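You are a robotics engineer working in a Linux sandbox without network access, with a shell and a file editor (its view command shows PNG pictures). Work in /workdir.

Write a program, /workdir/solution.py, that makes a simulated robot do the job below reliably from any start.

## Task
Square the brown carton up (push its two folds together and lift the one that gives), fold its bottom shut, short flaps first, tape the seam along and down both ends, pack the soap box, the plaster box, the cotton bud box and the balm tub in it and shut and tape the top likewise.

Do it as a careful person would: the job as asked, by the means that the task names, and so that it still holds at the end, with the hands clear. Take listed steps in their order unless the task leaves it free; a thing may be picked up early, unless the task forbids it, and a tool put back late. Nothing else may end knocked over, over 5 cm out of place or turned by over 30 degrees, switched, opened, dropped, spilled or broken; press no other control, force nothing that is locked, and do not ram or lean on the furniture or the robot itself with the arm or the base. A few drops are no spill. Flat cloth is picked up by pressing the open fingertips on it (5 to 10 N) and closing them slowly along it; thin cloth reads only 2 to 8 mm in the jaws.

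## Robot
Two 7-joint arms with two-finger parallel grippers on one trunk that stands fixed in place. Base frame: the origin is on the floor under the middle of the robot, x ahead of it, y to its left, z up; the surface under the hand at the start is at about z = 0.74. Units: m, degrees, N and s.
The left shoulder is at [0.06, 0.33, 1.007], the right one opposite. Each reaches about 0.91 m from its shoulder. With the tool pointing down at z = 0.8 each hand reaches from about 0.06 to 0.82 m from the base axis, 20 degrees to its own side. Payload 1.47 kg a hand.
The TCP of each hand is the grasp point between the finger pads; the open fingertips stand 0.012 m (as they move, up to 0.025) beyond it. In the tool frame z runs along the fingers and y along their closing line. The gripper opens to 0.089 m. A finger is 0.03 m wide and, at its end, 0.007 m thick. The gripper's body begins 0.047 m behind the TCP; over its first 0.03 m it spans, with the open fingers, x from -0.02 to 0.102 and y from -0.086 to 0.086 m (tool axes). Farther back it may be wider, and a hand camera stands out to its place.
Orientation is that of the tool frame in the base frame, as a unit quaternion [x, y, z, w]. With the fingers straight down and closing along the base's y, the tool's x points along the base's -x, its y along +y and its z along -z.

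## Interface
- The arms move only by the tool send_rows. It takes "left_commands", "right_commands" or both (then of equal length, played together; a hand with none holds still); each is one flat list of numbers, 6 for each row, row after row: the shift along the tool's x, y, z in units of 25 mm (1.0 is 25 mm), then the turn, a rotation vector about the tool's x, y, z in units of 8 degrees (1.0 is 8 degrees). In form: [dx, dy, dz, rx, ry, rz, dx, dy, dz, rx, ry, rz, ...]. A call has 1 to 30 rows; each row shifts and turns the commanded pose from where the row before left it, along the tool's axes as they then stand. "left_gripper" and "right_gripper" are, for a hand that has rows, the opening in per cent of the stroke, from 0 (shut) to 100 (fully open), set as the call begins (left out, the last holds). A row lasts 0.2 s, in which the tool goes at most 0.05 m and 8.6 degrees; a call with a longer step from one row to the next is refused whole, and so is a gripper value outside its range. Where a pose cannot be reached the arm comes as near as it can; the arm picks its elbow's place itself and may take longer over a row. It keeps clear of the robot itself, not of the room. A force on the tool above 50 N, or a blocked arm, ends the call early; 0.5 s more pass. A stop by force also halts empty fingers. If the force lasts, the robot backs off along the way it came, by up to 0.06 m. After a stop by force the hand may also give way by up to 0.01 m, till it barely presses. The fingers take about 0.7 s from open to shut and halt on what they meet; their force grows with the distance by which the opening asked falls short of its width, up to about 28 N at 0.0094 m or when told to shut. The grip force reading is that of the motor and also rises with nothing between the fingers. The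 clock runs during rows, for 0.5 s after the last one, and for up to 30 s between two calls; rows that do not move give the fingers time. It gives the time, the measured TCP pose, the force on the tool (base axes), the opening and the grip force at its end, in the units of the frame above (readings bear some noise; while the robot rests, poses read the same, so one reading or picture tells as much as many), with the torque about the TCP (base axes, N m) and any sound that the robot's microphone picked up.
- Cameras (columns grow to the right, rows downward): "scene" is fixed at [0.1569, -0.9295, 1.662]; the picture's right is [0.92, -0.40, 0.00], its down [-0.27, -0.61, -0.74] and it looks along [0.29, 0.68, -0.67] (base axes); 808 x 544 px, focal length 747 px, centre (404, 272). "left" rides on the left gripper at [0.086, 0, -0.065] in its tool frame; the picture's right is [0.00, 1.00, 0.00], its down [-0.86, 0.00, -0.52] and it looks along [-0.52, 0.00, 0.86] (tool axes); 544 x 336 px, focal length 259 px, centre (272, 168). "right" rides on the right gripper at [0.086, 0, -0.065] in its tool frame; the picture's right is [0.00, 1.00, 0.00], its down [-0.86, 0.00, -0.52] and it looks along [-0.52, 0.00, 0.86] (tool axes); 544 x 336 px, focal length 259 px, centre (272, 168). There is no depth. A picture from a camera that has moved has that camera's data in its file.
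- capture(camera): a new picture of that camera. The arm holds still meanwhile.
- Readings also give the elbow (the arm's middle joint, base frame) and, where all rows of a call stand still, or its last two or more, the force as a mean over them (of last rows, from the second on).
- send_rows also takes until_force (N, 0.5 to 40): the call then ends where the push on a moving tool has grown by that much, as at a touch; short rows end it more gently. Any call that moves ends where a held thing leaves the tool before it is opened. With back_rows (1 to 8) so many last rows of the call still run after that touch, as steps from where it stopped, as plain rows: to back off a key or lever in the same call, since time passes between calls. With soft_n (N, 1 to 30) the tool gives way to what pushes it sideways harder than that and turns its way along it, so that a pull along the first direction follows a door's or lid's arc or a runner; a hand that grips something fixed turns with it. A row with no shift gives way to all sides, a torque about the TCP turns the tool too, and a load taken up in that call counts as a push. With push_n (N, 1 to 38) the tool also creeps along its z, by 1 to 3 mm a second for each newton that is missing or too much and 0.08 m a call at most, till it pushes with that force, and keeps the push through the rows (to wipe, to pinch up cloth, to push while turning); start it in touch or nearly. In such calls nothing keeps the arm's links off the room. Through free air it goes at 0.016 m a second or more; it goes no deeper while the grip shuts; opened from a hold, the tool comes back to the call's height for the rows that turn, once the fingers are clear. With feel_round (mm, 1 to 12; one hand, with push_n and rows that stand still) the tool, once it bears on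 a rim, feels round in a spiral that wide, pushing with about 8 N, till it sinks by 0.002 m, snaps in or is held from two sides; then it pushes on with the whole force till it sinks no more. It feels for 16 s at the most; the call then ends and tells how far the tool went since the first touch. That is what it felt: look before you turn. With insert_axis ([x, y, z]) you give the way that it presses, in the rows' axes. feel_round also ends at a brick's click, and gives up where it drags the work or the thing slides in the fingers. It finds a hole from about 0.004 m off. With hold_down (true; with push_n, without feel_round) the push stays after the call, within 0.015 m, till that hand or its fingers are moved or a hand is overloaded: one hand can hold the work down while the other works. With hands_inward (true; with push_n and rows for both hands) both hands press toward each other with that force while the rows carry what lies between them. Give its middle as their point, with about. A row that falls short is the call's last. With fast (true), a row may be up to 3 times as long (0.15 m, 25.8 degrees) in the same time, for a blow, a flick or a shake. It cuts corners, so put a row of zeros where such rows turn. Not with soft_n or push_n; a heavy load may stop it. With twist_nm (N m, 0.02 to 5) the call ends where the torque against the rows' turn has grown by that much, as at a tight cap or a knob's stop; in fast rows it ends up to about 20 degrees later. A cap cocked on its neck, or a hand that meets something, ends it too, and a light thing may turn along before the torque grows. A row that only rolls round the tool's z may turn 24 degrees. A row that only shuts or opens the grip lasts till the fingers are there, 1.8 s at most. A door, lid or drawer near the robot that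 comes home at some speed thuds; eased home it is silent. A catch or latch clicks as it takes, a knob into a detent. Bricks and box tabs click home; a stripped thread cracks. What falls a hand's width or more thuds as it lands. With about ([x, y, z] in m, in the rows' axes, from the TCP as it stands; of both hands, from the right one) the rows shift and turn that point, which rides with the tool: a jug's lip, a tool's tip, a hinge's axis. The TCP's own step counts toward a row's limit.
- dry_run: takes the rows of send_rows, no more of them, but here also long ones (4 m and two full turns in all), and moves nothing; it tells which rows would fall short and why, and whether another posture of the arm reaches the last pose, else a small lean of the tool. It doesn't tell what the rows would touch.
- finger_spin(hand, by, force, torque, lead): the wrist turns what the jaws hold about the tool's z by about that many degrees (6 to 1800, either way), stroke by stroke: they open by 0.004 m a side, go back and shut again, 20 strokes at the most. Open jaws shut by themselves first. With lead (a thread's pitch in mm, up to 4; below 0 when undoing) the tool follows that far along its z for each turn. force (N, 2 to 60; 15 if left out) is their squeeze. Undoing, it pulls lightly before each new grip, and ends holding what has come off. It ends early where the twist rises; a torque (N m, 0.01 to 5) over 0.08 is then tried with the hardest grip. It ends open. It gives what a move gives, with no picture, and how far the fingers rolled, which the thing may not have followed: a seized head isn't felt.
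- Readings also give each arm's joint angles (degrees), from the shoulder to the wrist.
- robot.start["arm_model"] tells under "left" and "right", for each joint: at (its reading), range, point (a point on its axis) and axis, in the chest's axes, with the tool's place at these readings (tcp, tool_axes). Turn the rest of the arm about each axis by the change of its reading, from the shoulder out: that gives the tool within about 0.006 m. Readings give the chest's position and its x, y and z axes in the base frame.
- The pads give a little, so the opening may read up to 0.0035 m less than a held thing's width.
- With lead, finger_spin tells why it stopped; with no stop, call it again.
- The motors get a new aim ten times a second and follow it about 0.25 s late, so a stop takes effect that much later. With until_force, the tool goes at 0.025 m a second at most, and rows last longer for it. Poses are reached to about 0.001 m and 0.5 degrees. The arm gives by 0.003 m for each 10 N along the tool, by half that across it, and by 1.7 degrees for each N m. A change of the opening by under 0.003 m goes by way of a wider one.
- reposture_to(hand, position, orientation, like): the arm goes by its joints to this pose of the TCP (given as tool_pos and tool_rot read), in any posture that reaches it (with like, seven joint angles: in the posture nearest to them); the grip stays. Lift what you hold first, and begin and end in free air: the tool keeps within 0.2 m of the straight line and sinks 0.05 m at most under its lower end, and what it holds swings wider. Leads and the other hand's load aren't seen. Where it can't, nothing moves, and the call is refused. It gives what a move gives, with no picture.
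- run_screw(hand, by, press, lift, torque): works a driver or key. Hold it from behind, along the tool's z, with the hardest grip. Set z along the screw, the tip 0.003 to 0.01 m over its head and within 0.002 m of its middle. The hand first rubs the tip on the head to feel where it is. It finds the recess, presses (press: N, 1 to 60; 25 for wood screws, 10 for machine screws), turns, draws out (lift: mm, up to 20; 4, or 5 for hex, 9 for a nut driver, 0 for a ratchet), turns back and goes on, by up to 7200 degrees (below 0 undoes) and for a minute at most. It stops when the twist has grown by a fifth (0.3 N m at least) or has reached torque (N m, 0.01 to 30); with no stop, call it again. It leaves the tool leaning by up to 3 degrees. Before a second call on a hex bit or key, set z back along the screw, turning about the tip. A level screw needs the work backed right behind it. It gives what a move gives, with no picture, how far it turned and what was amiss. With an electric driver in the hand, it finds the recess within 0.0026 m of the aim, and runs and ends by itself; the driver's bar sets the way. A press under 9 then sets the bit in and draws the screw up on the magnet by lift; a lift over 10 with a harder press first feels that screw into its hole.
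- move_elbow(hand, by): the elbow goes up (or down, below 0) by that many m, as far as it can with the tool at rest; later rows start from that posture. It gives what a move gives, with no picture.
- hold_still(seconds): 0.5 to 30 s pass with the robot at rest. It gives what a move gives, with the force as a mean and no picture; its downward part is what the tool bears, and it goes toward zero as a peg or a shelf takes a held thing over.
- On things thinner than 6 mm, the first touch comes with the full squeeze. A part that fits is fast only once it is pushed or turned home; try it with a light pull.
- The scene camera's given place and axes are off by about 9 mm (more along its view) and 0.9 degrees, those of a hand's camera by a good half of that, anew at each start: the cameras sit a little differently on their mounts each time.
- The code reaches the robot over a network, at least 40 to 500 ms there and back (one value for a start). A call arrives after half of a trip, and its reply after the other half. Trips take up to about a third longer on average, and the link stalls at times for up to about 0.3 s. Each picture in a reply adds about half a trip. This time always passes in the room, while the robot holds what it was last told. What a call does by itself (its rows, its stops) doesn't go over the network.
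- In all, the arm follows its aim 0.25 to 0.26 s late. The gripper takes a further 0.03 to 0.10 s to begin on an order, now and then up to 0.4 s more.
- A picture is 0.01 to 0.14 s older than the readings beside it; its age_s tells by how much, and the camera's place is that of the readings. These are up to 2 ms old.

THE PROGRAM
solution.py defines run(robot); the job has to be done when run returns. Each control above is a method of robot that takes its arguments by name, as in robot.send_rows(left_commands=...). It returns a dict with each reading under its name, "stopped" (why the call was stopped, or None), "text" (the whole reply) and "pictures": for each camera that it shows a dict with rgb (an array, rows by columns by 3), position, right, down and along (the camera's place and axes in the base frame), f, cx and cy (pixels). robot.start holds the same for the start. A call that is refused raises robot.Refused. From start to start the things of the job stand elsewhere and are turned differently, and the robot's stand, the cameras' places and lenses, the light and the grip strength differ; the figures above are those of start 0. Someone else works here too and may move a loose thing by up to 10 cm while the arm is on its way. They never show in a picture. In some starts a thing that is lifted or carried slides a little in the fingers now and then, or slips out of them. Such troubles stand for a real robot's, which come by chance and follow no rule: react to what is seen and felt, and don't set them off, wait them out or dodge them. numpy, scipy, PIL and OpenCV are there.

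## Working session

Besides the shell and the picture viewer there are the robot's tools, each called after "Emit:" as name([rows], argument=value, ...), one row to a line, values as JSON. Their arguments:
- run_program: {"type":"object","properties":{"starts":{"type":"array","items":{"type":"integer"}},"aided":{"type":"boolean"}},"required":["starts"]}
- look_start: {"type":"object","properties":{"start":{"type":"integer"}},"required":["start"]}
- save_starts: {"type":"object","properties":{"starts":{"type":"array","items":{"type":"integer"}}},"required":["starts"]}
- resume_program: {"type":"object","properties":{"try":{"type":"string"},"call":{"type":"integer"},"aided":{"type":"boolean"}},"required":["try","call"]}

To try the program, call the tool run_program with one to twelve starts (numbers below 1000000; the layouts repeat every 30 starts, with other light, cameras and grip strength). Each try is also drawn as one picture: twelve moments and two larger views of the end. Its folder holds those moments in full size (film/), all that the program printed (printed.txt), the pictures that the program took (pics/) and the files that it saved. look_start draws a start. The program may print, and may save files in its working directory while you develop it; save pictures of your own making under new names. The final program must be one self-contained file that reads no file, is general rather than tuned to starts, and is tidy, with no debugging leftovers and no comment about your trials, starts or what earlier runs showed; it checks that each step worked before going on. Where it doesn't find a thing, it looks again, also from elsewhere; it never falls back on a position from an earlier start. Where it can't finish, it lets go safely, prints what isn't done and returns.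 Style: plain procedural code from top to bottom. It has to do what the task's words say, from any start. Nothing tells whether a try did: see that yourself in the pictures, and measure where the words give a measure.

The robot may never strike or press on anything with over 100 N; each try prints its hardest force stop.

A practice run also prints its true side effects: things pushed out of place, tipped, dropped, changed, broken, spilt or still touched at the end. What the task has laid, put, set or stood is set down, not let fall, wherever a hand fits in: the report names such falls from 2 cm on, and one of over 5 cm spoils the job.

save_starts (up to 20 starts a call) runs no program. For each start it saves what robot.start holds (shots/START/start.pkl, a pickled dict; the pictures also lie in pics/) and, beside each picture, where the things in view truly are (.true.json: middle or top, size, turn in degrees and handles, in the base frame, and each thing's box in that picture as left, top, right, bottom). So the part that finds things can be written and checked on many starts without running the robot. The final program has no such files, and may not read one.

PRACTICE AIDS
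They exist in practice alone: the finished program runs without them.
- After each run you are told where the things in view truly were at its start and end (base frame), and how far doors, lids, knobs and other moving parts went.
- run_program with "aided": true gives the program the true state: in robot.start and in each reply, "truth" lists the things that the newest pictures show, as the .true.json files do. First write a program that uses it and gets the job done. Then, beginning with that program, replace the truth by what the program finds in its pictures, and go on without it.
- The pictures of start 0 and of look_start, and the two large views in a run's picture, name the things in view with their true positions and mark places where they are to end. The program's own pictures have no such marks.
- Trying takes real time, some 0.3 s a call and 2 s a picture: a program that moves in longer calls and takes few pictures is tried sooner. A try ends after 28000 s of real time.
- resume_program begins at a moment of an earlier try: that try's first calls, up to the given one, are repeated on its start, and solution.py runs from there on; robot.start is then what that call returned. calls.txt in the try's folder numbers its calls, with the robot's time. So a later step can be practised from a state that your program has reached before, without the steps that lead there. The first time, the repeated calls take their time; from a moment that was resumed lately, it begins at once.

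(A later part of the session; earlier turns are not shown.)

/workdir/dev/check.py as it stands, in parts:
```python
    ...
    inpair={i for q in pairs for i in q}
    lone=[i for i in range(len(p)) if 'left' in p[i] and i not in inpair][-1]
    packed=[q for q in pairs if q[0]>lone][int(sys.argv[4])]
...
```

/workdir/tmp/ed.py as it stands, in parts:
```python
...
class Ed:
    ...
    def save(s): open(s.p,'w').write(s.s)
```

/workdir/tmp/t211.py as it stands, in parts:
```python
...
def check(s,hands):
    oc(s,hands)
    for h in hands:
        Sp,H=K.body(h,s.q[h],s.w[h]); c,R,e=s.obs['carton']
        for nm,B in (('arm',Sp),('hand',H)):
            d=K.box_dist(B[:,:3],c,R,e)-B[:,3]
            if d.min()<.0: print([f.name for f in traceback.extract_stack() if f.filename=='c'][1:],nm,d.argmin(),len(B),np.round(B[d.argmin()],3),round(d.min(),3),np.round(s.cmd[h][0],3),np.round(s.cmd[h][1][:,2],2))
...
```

View /workdir/tmp/m2.png

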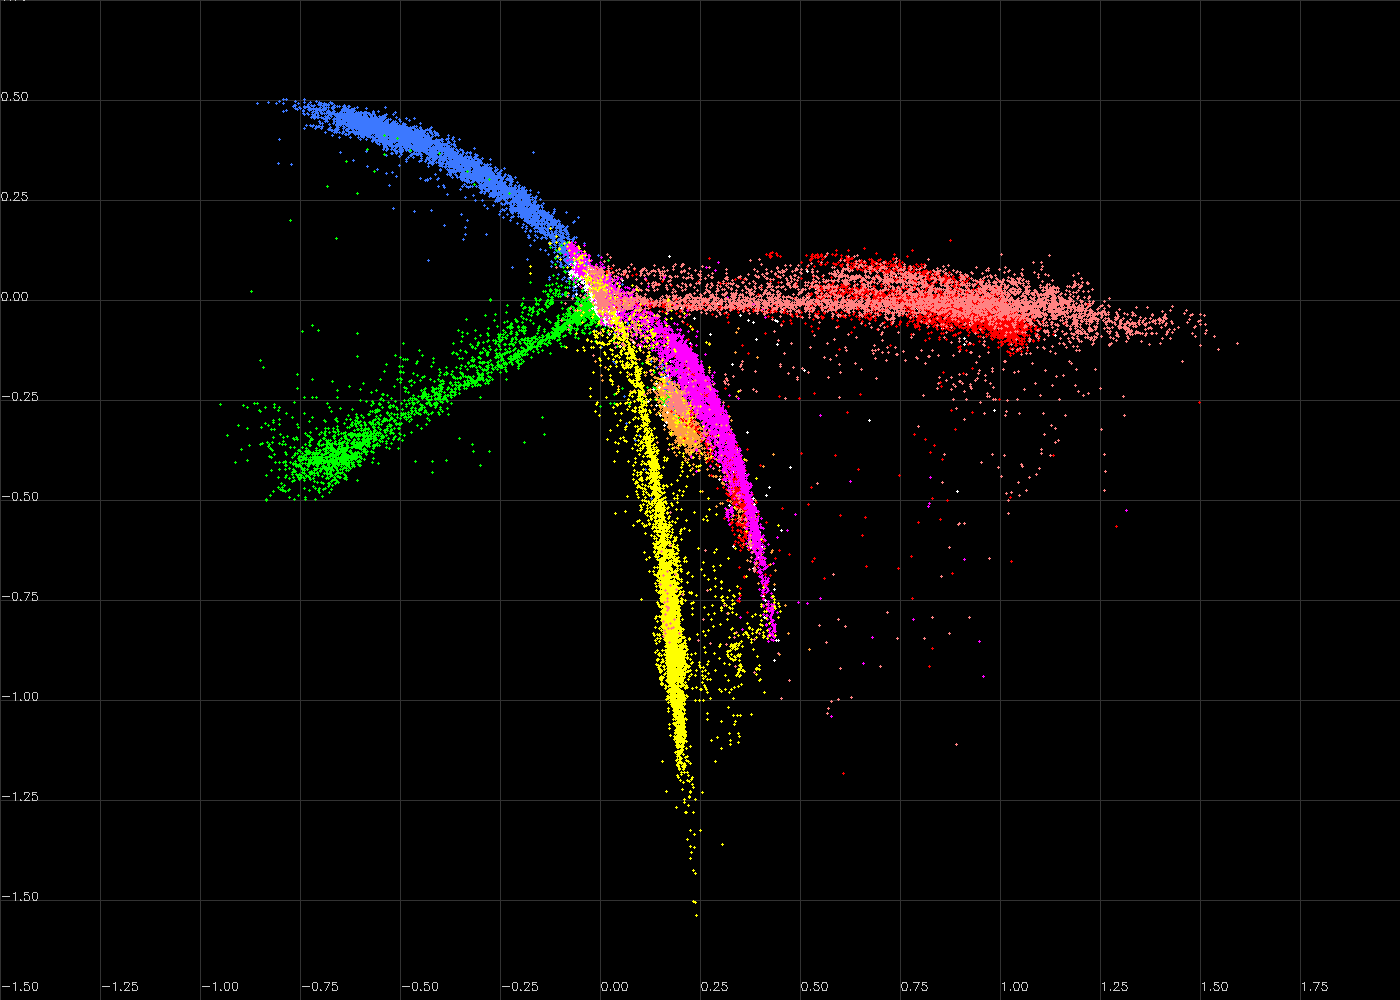

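View /workdir/tmp/m.png

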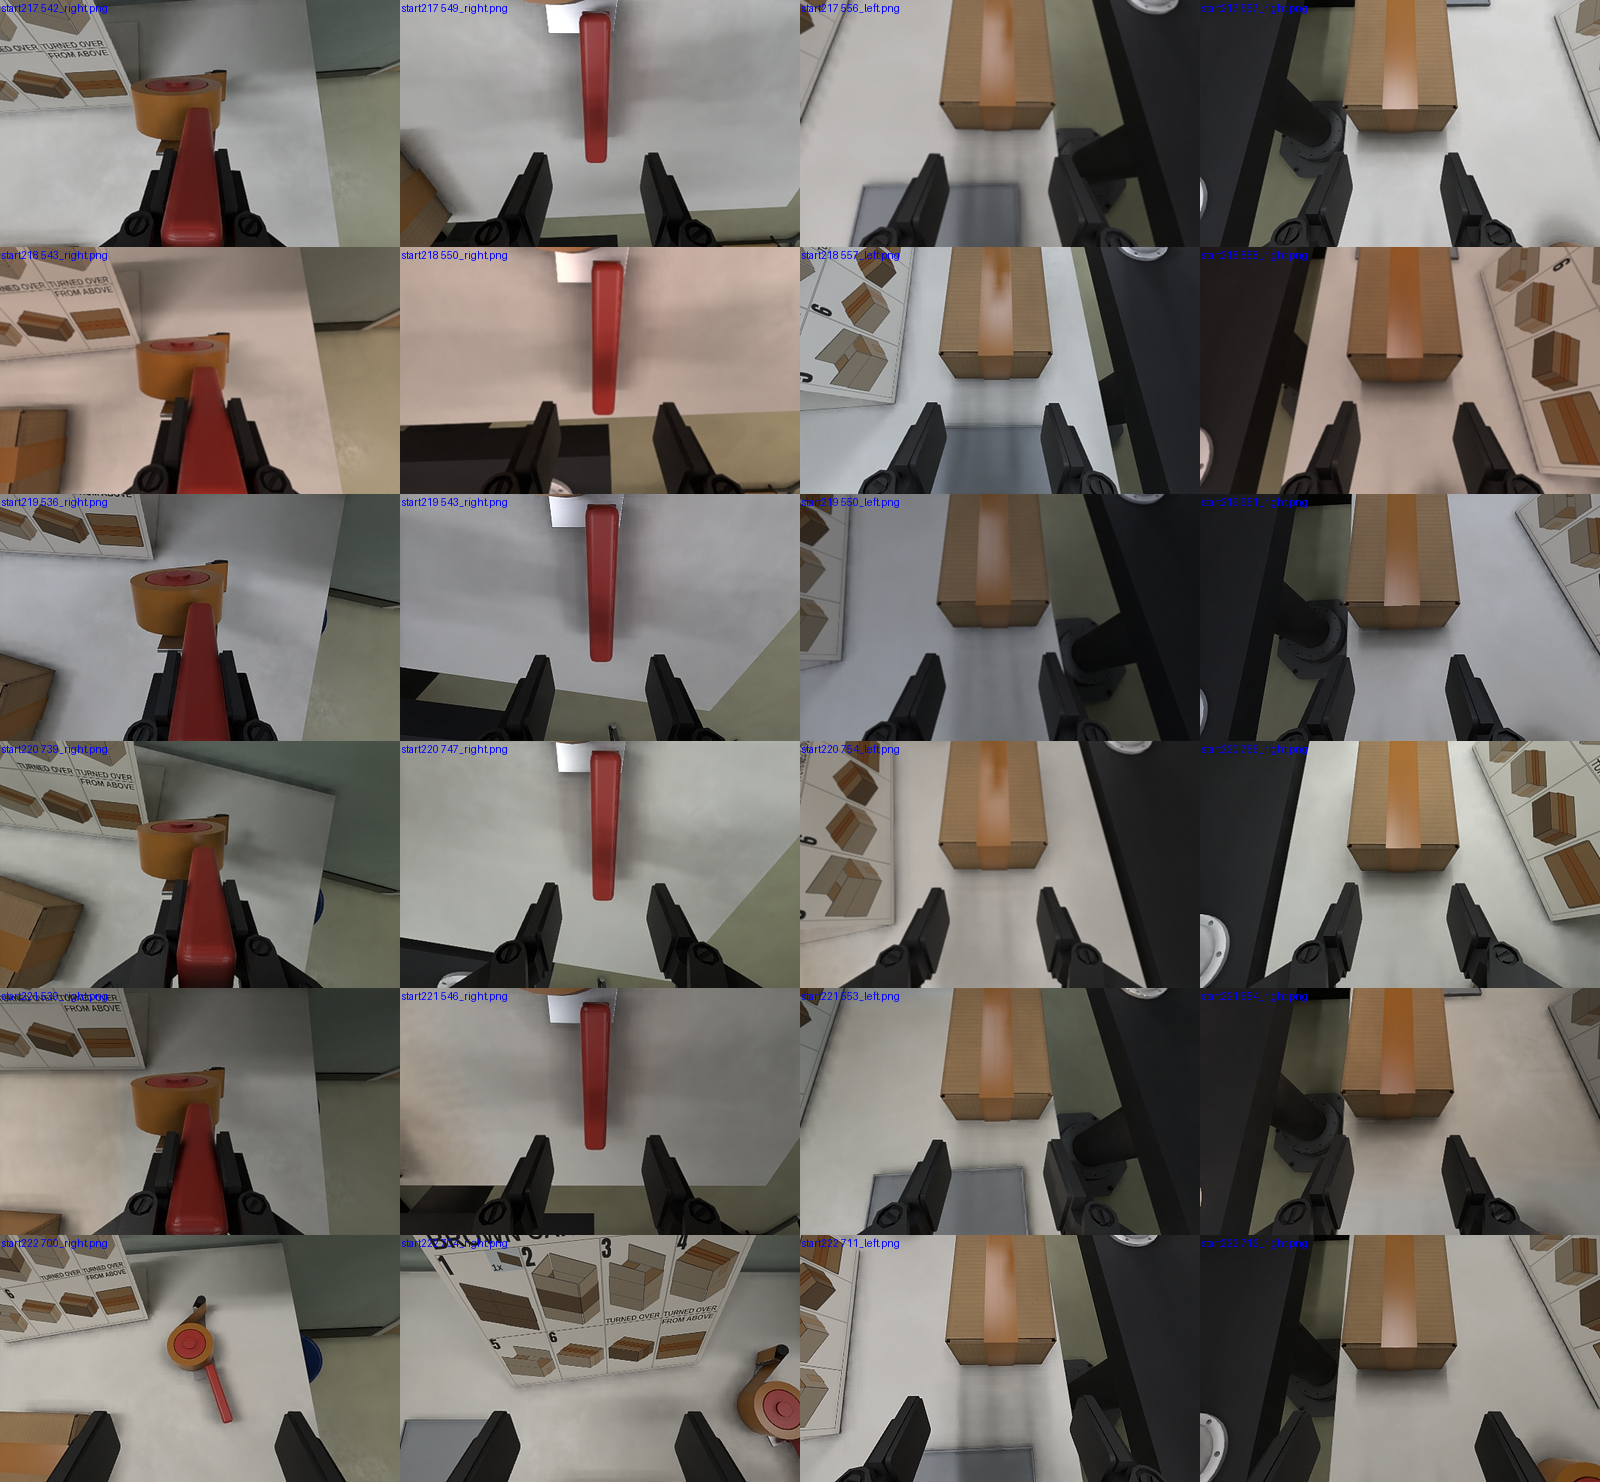

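```bash
cd /workdir && python - <<'P'
s=open('dev/check.py').read()
s=s.replace("lone=[i for i in range(len(p)) if 'left' in p[i] and i not in inpair][-1]","lone=[i for i in range(1,len(p)) if all('left' in p[j] and j not in inpair for j in (i-1,i))][-1]")
open('dev/check.py','w').write(s)
P
rm tmp/m.png tmp/m2.png; python dev/check.py 076 6 12 2 && cp tmp/m.png tmp/m2.png && python dev/check.py 076 0 6 2; ls -l tmp/m.png tmp/m2.png
```

```text
-rw-r--r-- 1 agent agent 2552349 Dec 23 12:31 tmp/m.png
-rw-r--r-- 1 agent agent 2513910 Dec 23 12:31 tmp/m2.png
```

View /workdir/tmp/m2.png

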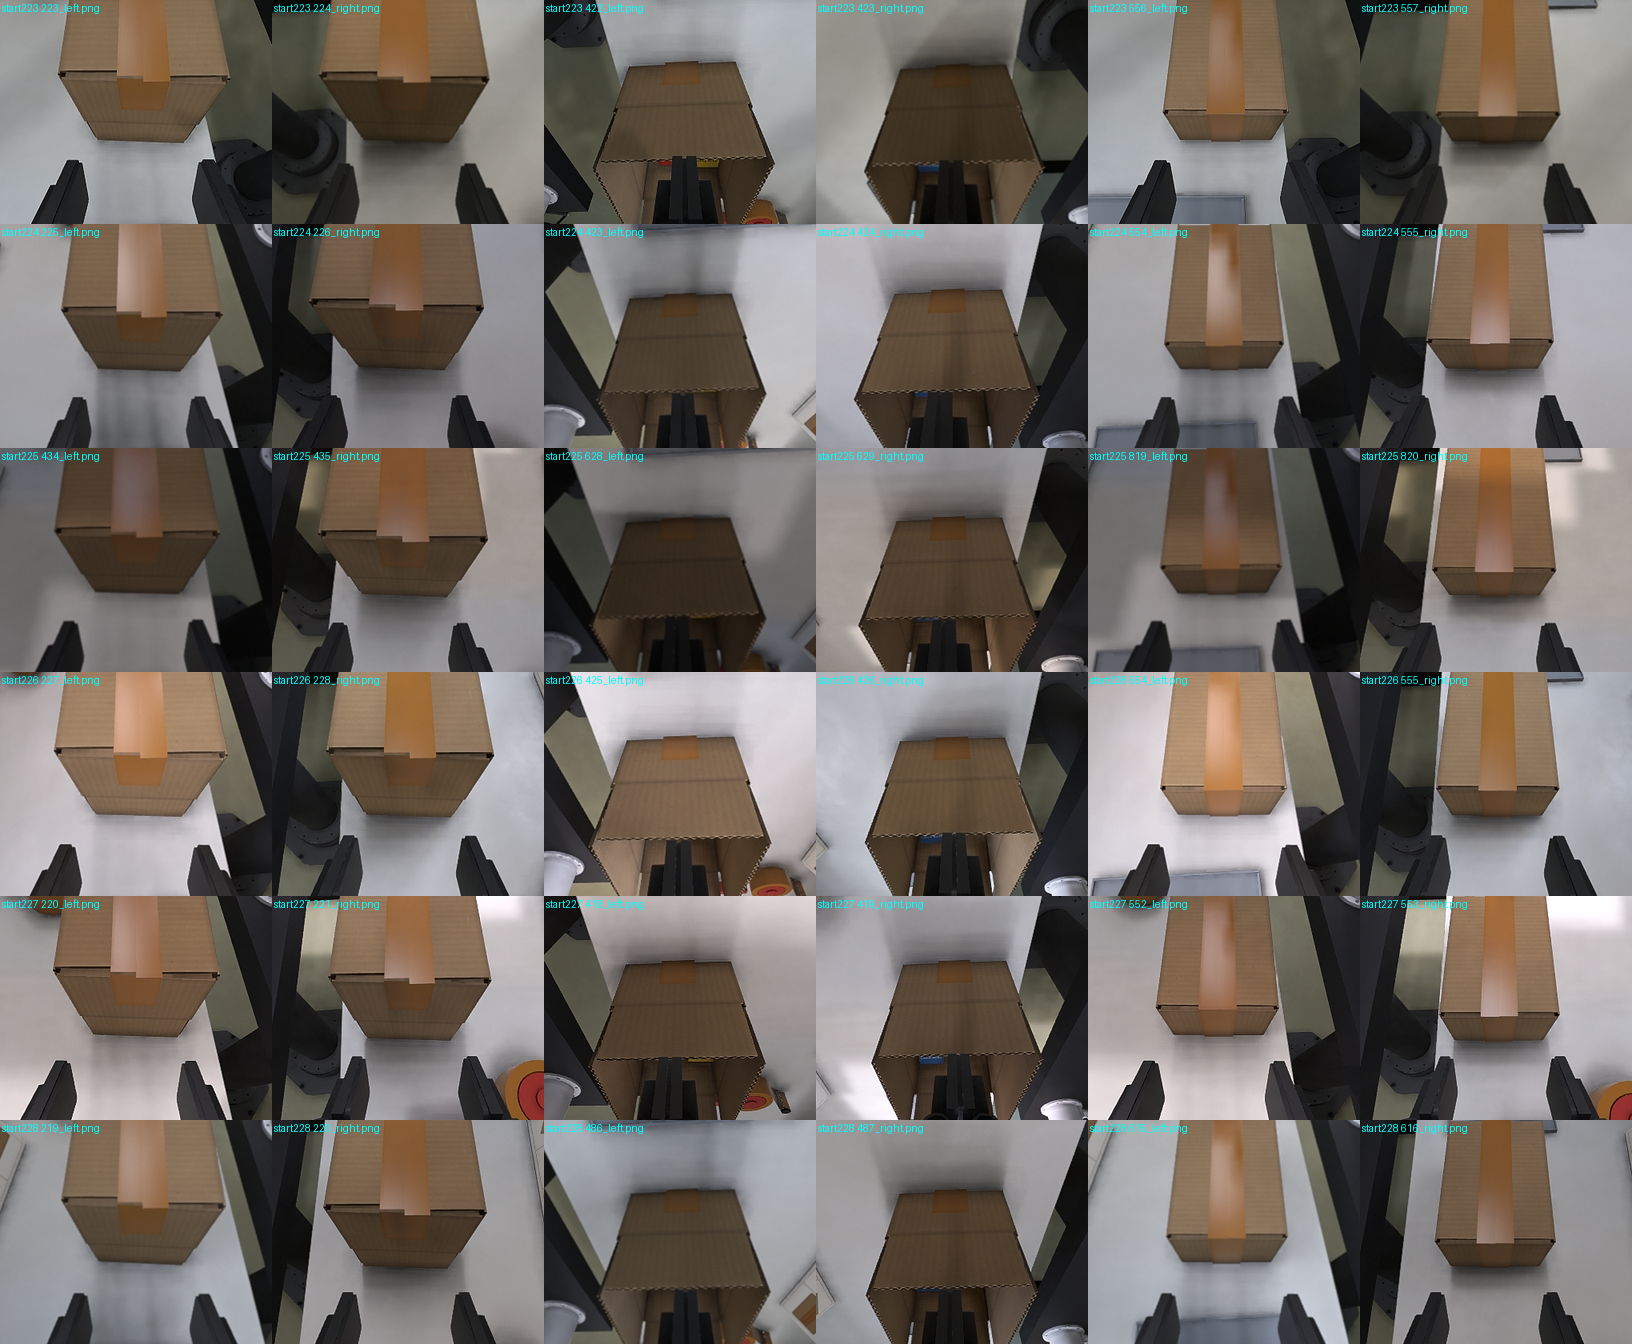

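View /workdir/tmp/m.png

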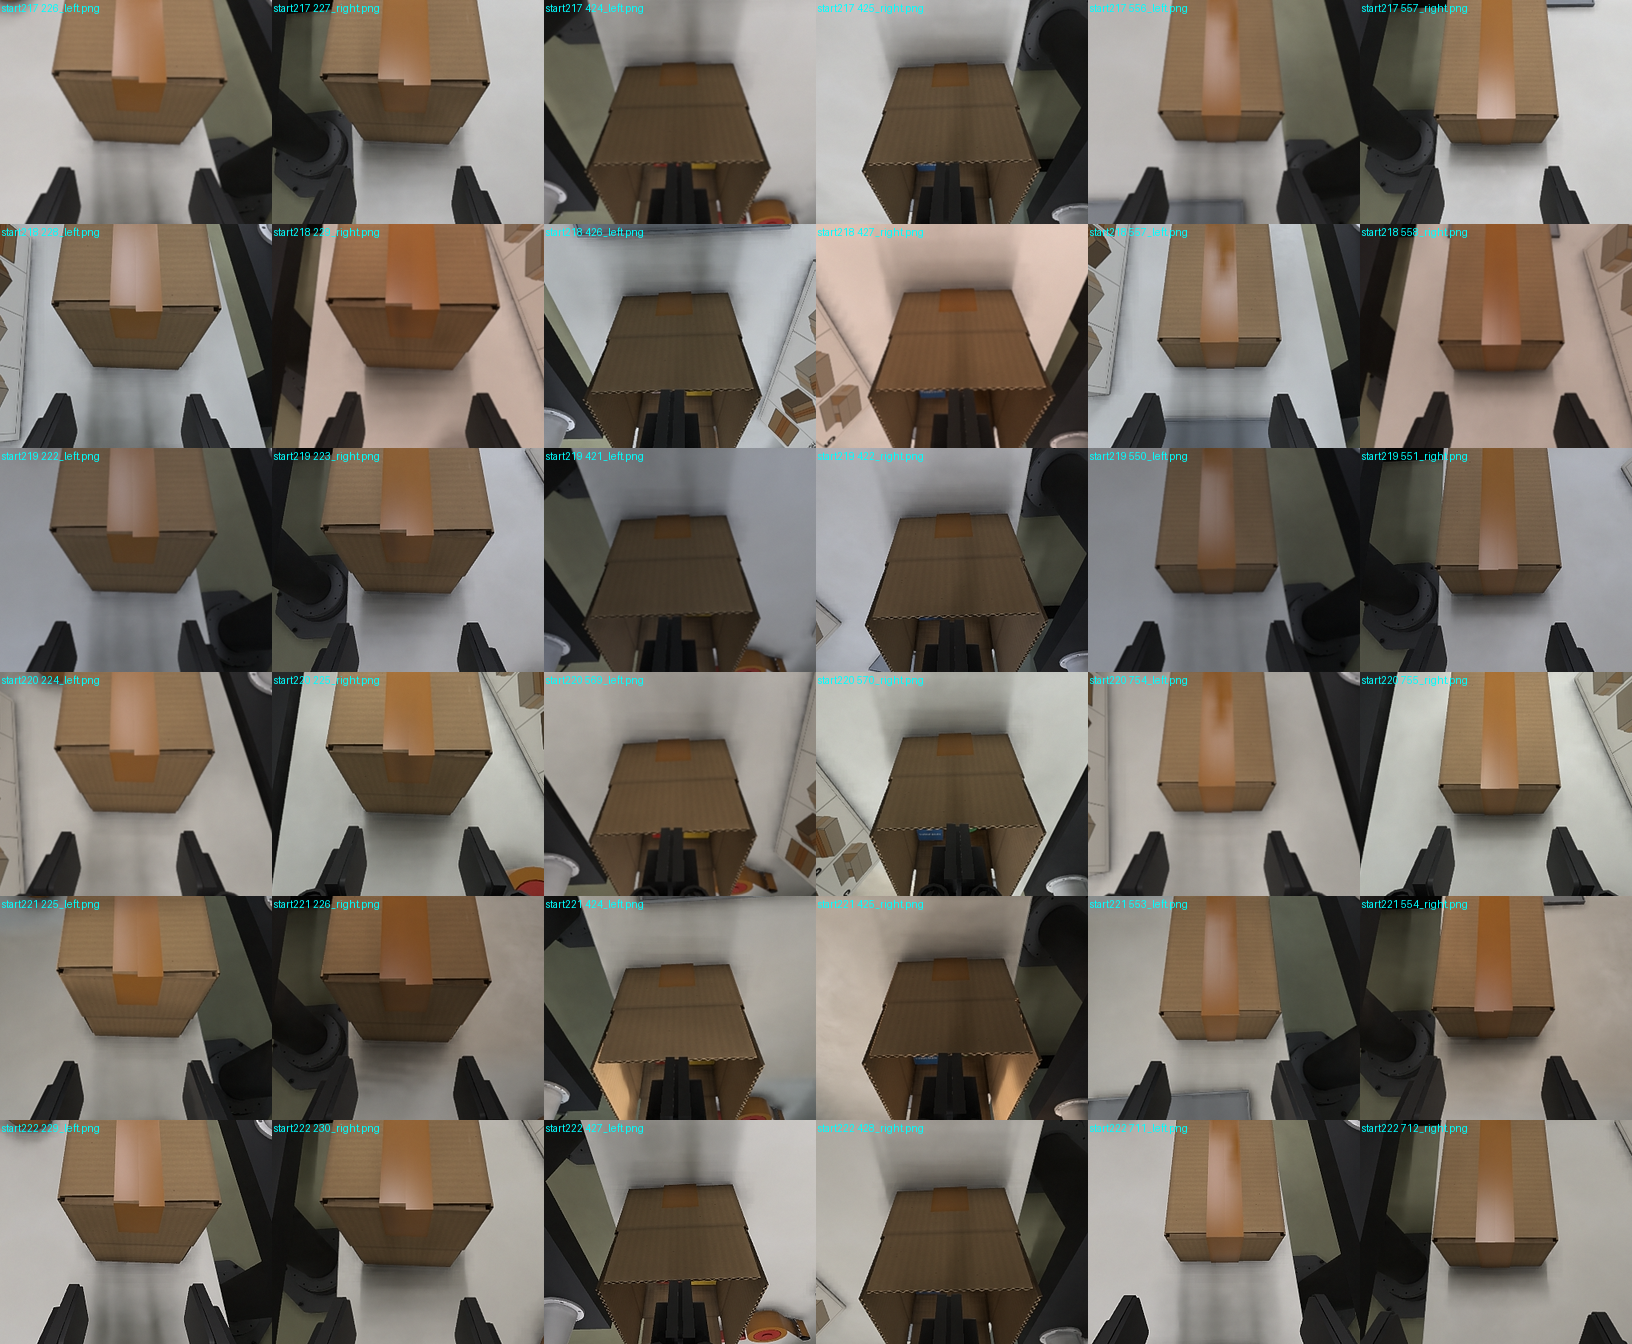

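```bash
cd /workdir && cat > dev/packed.py <<'P'
import sys,glob
from PIL import Image, ImageDraw
D=sorted(glob.glob('/workdir/runs/%s_*'%sys.argv[1])); w,h=400,247; c=4; F=[]
for d in D:
    p=sorted(glob.glob(d+'/pics/*.png'),key=lambda f:int(f.split('/')[-1].split('_')[0]))
    n=[int(f.split('/')[-1].split('_')[0]) for f in p]
    pairs=[(i,i+1) for i in range(len(p)-1) if 'left' in p[i] and 'right' in p[i+1] and n[i+1]==n[i]+1]
    inpair={i for q in pairs for i in q}
    lone=[i for i in range(1,len(p)) if all('left' in p[j] and j not in inpair for j in (i-1,i))][-1]
    F+=[(d,p[i]) for i in [q for q in pairs if q[0]>lone][1]]
M=Image.new('RGB',(c*w,-(-len(F)//c)*h))
for i,(d,f) in enumerate(F):
    im=Image.open(f).convert('RGB').point(lambda v:255*(v/255)**0.7).resize((w,h),Image.LANCZOS); ImageDraw.Draw(im).text((2,2),d.split('_')[-1]+' '+f.split('/')[-1],fill=(0,0,255)); M.paste(im,(i%c*w,i//c*h))
M.save('/workdir/tmp/m.png')
P
rm tmp/m.png; python dev/packed.py 076
```

```text
(no output)
```

View /workdir/tmp/m.png

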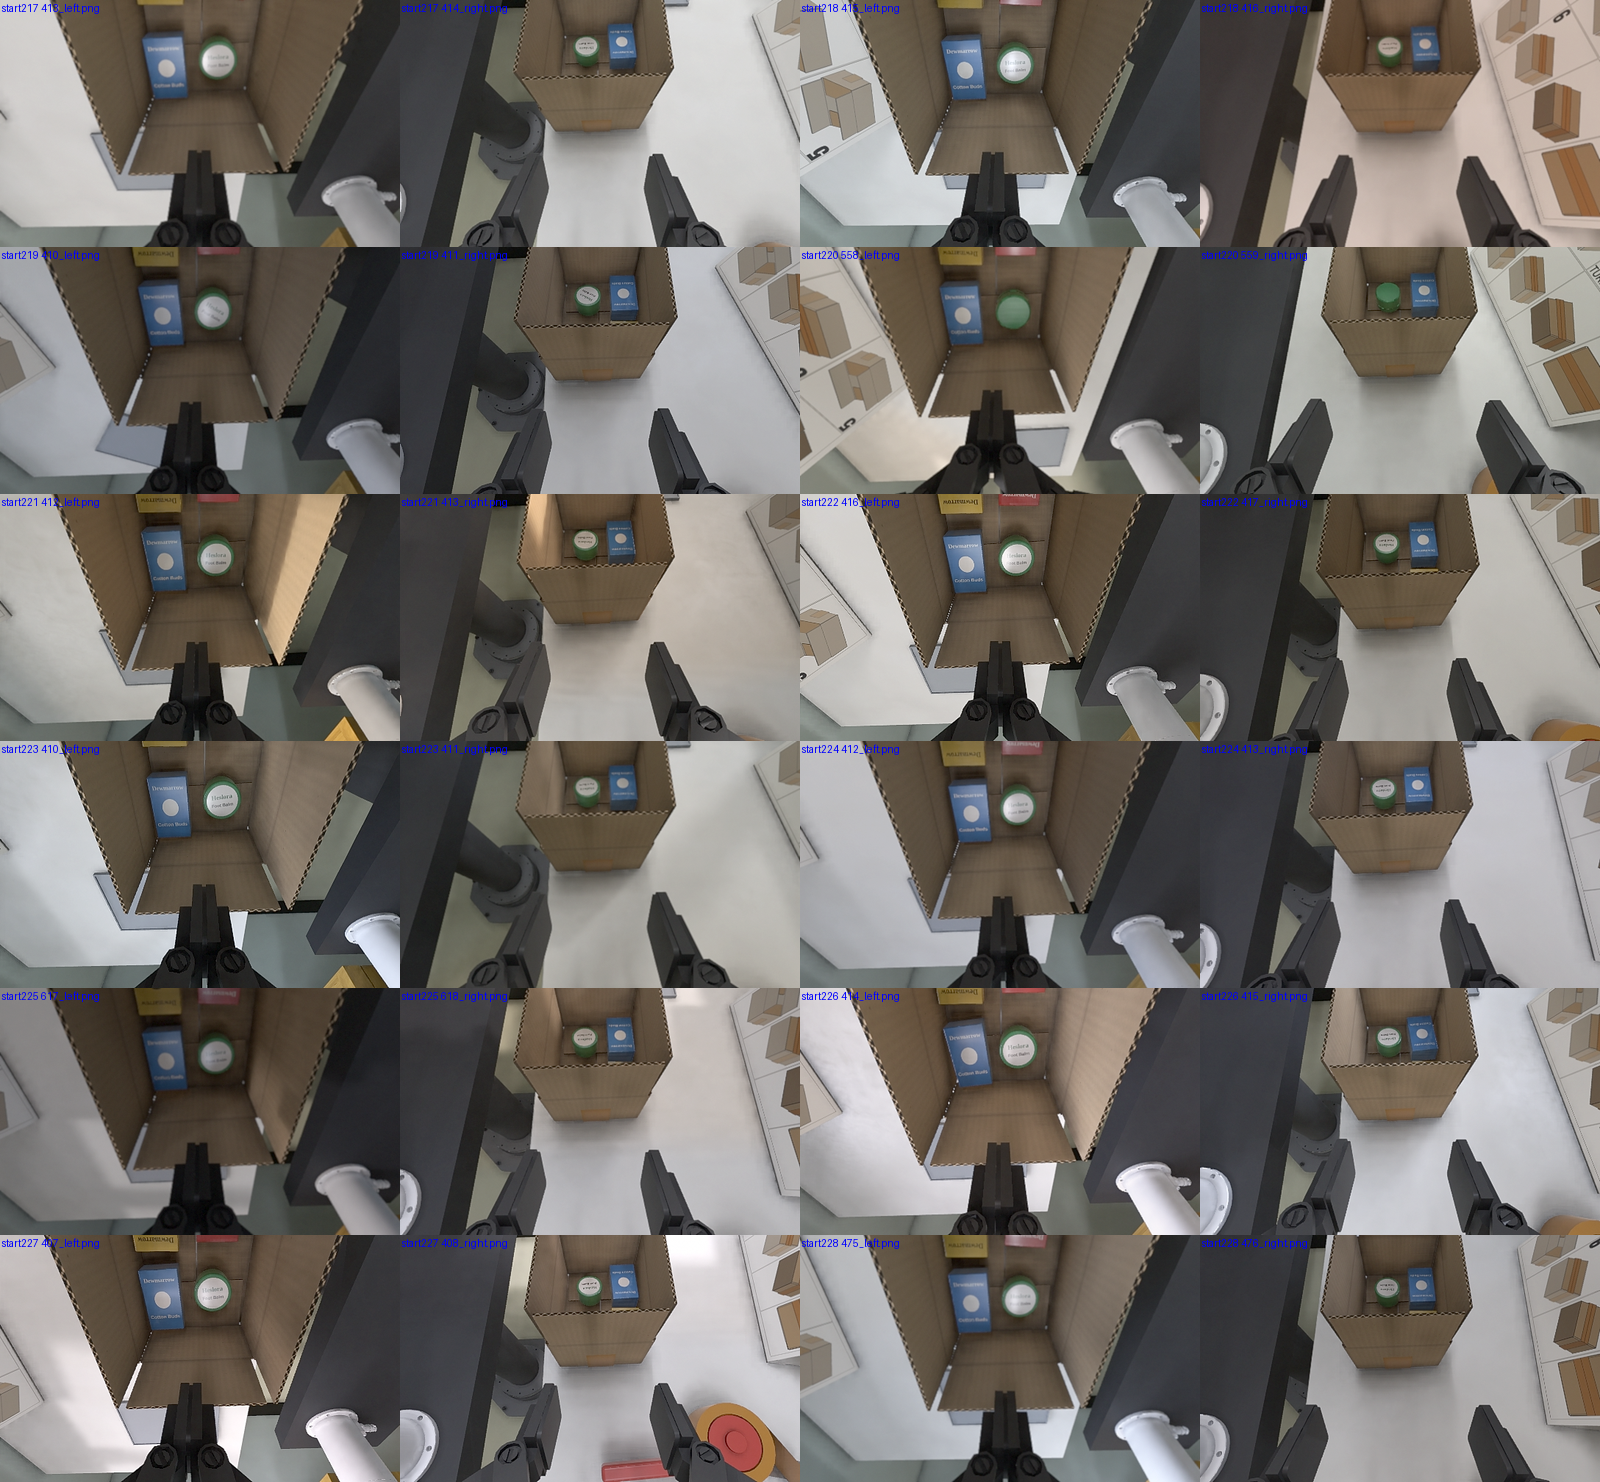

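Emit:
run_program(starts=[229,230,231,232,233,234,235,236,237,238,239,240], aided=false)

```text
start 229: the program ran to its end; ended at 1395 s after 752 calls; force stops 0; side effects: tape gun on the floor; picture: runs/077_start229/film.png
truly, at the start (base frame, m): brown carton middle [0.421, -0.055, 0.742], turned -90.0 degrees; soap box middle [0.374, 0.255, 0.761], turned -90.0 degrees; brown carton inside top [0.376, -0.055, 0.818], turned -90.0 degrees; plaster box middle [0.374, 0.165, 0.759], turned -90.0 degrees; cotton bud box middle [0.496, 0.255, 0.763], turned -90.0 degrees; balm tub middle [0.496, 0.165, 0.762], turned -90.0 degrees; goods board middle [0.436, 0.21, 0.744], turned -90.0 degrees; brown carton back wall middle [0.421, -0.205, 0.751], turned to 178.0 degrees (shut 90.0, open 0.0); brown carton back top flap middle [0.51, -0.205, 0.751], turned to 0.0 degrees (shut 90.0, open 0.0); brown carton back bottom flap middle [0.332, -0.205, 0.751], turned to 0.0 degrees (shut 90.0, open 0.0); brown carton left top flap middle [0.506, -0.02, 0.748], turned to 0.0 degrees (shut 90.0, open 0.0); brown carton left wall middle [0.421, -0.02, 0.748], turned to 2.0 degrees (shut 90.0, open 0.0); brown carton front top flap middle [0.51, -0.055, 0.742], turned to 0.0 degrees (shut 90.0, open 0.0); brown carton front bottom flap middle [0.332, -0.055, 0.742], turned to 0.0 degrees (shut 90.0, open 0.0); brown carton left bottom flap middle [0.336, -0.02, 0.748], turned to 0.0 degrees (shut 90.0, open 0.0); leaflet middle [0.764, -0.199, 0.873], turned -97.0 degrees
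truly, at the end (base frame, m): brown carton middle [0.487, -0.088, 0.792], turned -89.0 degrees; soap box middle [0.46, -0.146, 0.762], turned 1.0 degrees; brown carton inside top [0.41, -0.09, 0.748], turned -89.0 degrees; plaster box middle [0.387, -0.148, 0.76], turned -3.0 degrees; cotton bud box middle [0.453, -0.034, 0.764], turned -179.0 degrees; balm tub middle [0.384, -0.04, 0.764], turned -175.0 degrees; brown carton back top flap middle [0.363, -0.091, 0.866], turned to 53.1 degrees (shut 90.0, open 0.0); brown carton right top flap middle [0.411, -0.164, 0.841], turned to 87.3 degrees (shut 90.0, open 0.0); brown carton front top flap middle [0.456, -0.089, 0.866], turned to 53.2 degrees (shut 90.0, open 0.0); brown carton left top flap middle [0.408, -0.016, 0.841], turned to 87.4 degrees (shut 90.0, open 0.0); brown carton back wall middle [0.333, -0.092, 0.792], turned to 90.3 degrees (shut 90.0, open 0.0); brown carton right wall middle [0.412, -0.202, 0.792], turned to 89.7 degrees (shut 90.0, open 0.0); brown carton left wall middle [0.407, 0.022, 0.792], turned to 89.7 degrees (shut 90.0, open 0.0); brown carton right bottom flap middle [0.411, -0.163, 0.745], turned to 89.7 degrees (shut 90.0, open 0.0); brown carton back bottom flap middle [0.371, -0.091, 0.742], turned to 90.0 degrees (shut 90.0, open 0.0); goods board middle [0.434, 0.216, 0.744], turned -88.0 degrees
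truly, parts that move: brown carton back wall turns from 90 (shut) to 0 (open) degrees: 178 at the start, 45 to 178 on the way, 90.3 at the end; brown carton back top flap turns from 90 (shut) to 0 (open) degrees: 0 at the start, -5 to 90.3 on the way, 53.1 at the end; brown carton back bottom flap turns from 90 (shut) to 0 (open) degrees: 0 at the start, 0 to 90.3 on the way, 90 at the end; brown carton left top flap turns from 90 (shut) to 0 (open) degrees: 0 at the start, 0 to 138.6 on the way, 87.4 at the end; brown carton left wall turns from 90 (shut) to 0 (open) degrees: 2 at the start, 2 to 135 on the way, 89.7 at the end; brown carton front top flap turns from 90 (shut) to 0 (open) degrees: 0 at the start, -2.2 to 90.3 on the way, 53.2 at the end; brown carton front bottom flap turns from 90 (shut) to 0 (open) degrees: 0 at the start, 0 to 90.3 on the way, 90 at the end; brown carton left bottom flap turns from 90 (shut) to 0 (open) degrees: 0 at the start, 0 to 141.5 on the way, 89.7 at the end
Trouble: a thing slipped out of the right hand
Trouble: a thing slipped out of the right hand
Trouble: the tape gun is not to be seen
Trouble: the tape gun is not to be seen
Trouble: the tape gun is not to be seen
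Trouble: the tape gun is not to be seen
Trouble: the tape gun is not to be seen
Trouble: the tape gun is not to be seen
Trouble: the tape gun is not to be seen
Trouble: the tape gun is not to be seen
Not done: shut and tape the top

start 230: the program ran to its end; ended at 1012 s after 507 calls; force stops 0; side effects: none; picture: runs/077_start230/film.png
truly, at the start (base frame, m): brown carton middle [0.571, -0.055, 0.742], turned -90.0 degrees; soap box middle [0.581, 0.265, 0.761], turned 3.0 degrees; brown carton inside top [0.526, -0.055, 0.818], turned -90.0 degrees; plaster box middle [0.671, 0.27, 0.759], turned 3.0 degrees; cotton bud box middle [0.574, 0.387, 0.763], turned 3.0 degrees; balm tub middle [0.664, 0.392, 0.762], turned 3.0 degrees; brown carton back bottom flap middle [0.482, -0.205, 0.751], turned to 0.0 degrees (shut 90.0, open 0.0); brown carton front bottom flap middle [0.482, -0.055, 0.742], turned to 0.0 degrees (shut 90.0, open 0.0); brown carton left bottom flap middle [0.486, -0.02, 0.748], turned to 0.0 degrees (shut 90.0, open 0.0); brown carton back wall middle [0.571, -0.205, 0.751], turned to 178.0 degrees (shut 90.0, open 0.0); brown carton left wall middle [0.571, -0.02, 0.748], turned to 2.0 degrees (shut 90.0, open 0.0); brown carton back top flap middle [0.66, -0.205, 0.751], turned to 0.0 degrees (shut 90.0, open 0.0); brown carton front top flap middle [0.66, -0.055, 0.742], turned to 0.0 degrees (shut 90.0, open 0.0); brown carton left top flap middle [0.656, -0.02, 0.748], turned to 0.0 degrees (shut 90.0, open 0.0); red tape gun middle [0.581, -0.468, 0.769], turned 6.0 degrees
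truly, at the end (base frame, m): brown carton middle [0.564, -0.092, 0.792], turned -92.0 degrees; brown carton left top flap middle [0.49, -0.016, 0.839], turned to 90.0 degrees (shut 90.0, open 0.0); brown carton right top flap middle [0.484, -0.163, 0.839], turned to 90.0 degrees (shut 90.0, open 0.0); brown carton left wall middle [0.491, 0.022, 0.792], turned to 89.7 degrees (shut 90.0, open 0.0); brown carton right wall middle [0.482, -0.201, 0.792], turned to 89.7 degrees (shut 90.0, open 0.0); brown carton back top flap middle [0.448, -0.088, 0.843], turned to 90.3 degrees (shut 90.0, open 0.0); brown carton front top flap middle [0.526, -0.091, 0.843], turned to 90.3 degrees (shut 90.0, open 0.0); red tape gun middle [0.581, -0.47, 0.769], turned 5.0 degrees; brown carton back wall middle [0.41, -0.087, 0.792], turned to 90.3 degrees (shut 90.0, open 0.0); goods board middle [0.622, 0.33, 0.744], turned 3.0 degrees
truly, parts that move: brown carton back bottom flap turns from 90 (shut) to 0 (open) degrees: 0 at the start, 0 to 90.3 on the way, 90 at the end; brown carton front bottom flap turns from 90 (shut) to 0 (open) degrees: 0 at the start, 0 to 90.3 on the way, 90 at the end; brown carton left bottom flap turns from 90 (shut) to 0 (open) degrees: 0 at the start, 0 to 141.3 on the way, 89.7 at the end; brown carton back wall turns from 90 (shut) to 0 (open) degrees: 178 at the start, 45 to 178 on the way, 90.3 at the end; brown carton left wall turns from 90 (shut) to 0 (open) degrees: 2 at the start, 2 to 135 on the way, 89.7 at the end; brown carton back top flap turns from 90 (shut) to 0 (open) degrees: 0 at the start, -2.9 to 90.3 on the way, 90.3 at the end; brown carton front top flap turns from 90 (shut) to 0 (open) degrees: 0 at the start, -2.1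 to 90.3 on the way, 90.3 at the end; brown carton left top flap turns from 90 (shut) to 0 (open) degrees: 0 at the start, 0 to 137.5 on the way, 90 at the end

start 231: the program ran to its end; ended at 1045 s after 510 calls; force stops 0; side effects: none; picture: runs/077_start231/film.png
truly, at the start (base frame, m): brown carton middle [0.471, -0.055, 0.742], turned -90.0 degrees; soap box middle [0.418, 0.262, 0.761], turned -88.0 degrees; brown carton inside top [0.426, -0.055, 0.818], turned -90.0 degrees; plaster box middle [0.422, 0.172, 0.759], turned -88.0 degrees; cotton bud box middle [0.54, 0.266, 0.763], turned -88.0 degrees; balm tub middle [0.544, 0.177, 0.762], turned -88.0 degrees; brown carton back wall middle [0.471, -0.205, 0.751], turned to 178.0 degrees (shut 90.0, open 0.0); brown carton back bottom flap middle [0.382, -0.205, 0.751], turned to 0.0 degrees (shut 90.0, open 0.0); brown carton back top flap middle [0.56, -0.205, 0.751], turned to 0.0 degrees (shut 90.0, open 0.0); goods board middle [0.482, 0.219, 0.744], turned -88.0 degrees; brown carton front bottom flap middle [0.382, -0.055, 0.742], turned to 0.0 degrees (shut 90.0, open 0.0); brown carton left wall middle [0.471, -0.02, 0.748], turned to 2.0 degrees (shut 90.0, open 0.0); brown carton left bottom flap middle [0.386, -0.02, 0.748], turned to 0.0 degrees (shut 90.0, open 0.0); brown carton front top flap middle [0.56, -0.055, 0.742], turned to 0.0 degrees (shut 90.0, open 0.0); brown carton left top flap middle [0.556, -0.02, 0.748], turned to 0.0 degrees (shut 90.0, open 0.0); leaflet middle [0.799, -0.134, 0.873], turned -85.0 degrees
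truly, at the end (base frame, m): brown carton middle [0.485, -0.088, 0.792], turned -89.0 degrees; brown carton right top flap middle [0.409, -0.163, 0.839], turned to 90.0 degrees (shut 90.0, open 0.0); brown carton left top flap middle [0.407, -0.015, 0.839], turned to 90.0 degrees (shut 90.0, open 0.0); brown carton right wall middle [0.409, -0.201, 0.792], turned to 89.9 degrees (shut 90.0, open 0.0); brown carton left wall middle [0.406, 0.023, 0.792], turned to 89.9 degrees (shut 90.0, open 0.0); goods board middle [0.482, 0.219, 0.744], turned -88.0 degrees; brown carton back top flap middle [0.369, -0.09, 0.843], turned to 90.3 degrees (shut 90.0, open 0.0); brown carton front top flap middle [0.446, -0.088, 0.843], turned to 90.3 degrees (shut 90.0, open 0.0); brown carton back wall middle [0.331, -0.09, 0.792], turned to 90.1 degrees (shut 90.0, open 0.0); red tape gun middle [0.591, -0.475, 0.769], turned 15.0 degrees; leaflet middle [0.799, -0.134, 0.873], turned -85.0 degrees
truly, parts that move: brown carton back wall turns from 90 (shut) to 0 (open) degrees: 178 at the start, 45 to 178 on the way, 90.1 at the end; brown carton back bottom flap turns from 90 (shut) to 0 (open) degrees: 0 at the start, 0 to 90.3 on the way, 90 at the end; brown carton back top flap turns from 90 (shut) to 0 (open) degrees: 0 at the start, -3.5 to 90.3 on the way, 90.3 at the end; brown carton front bottom flap turns from 90 (shut) to 0 (open) degrees: 0 at the start, 0 to 90.3 on the way, 90 at the end; brown carton left wall turns from 90 (shut) to 0 (open) degrees: 2 at the start, 2 to 135 on the way, 89.9 at the end; brown carton left bottom flap turns from 90 (shut) to 0 (open) degrees: 0 at the start, 0 to 141.6 on the way, 89.7 at the end; brown carton front top flap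 turns from 90 (shut) to 0 (open) degrees: 0 at the start, -2.3 to 90.3 on the way, 90.3 at the end; brown carton left top flap turns from 90 (shut) to 0 (open) degrees: 0 at the start, -0.1 to 137.9 on the way, 90 at the end

start 232: the program ran to its end; ended at 1243 s after 514 calls; force stops 0; side effects: none; picture: runs/077_start232/film.png
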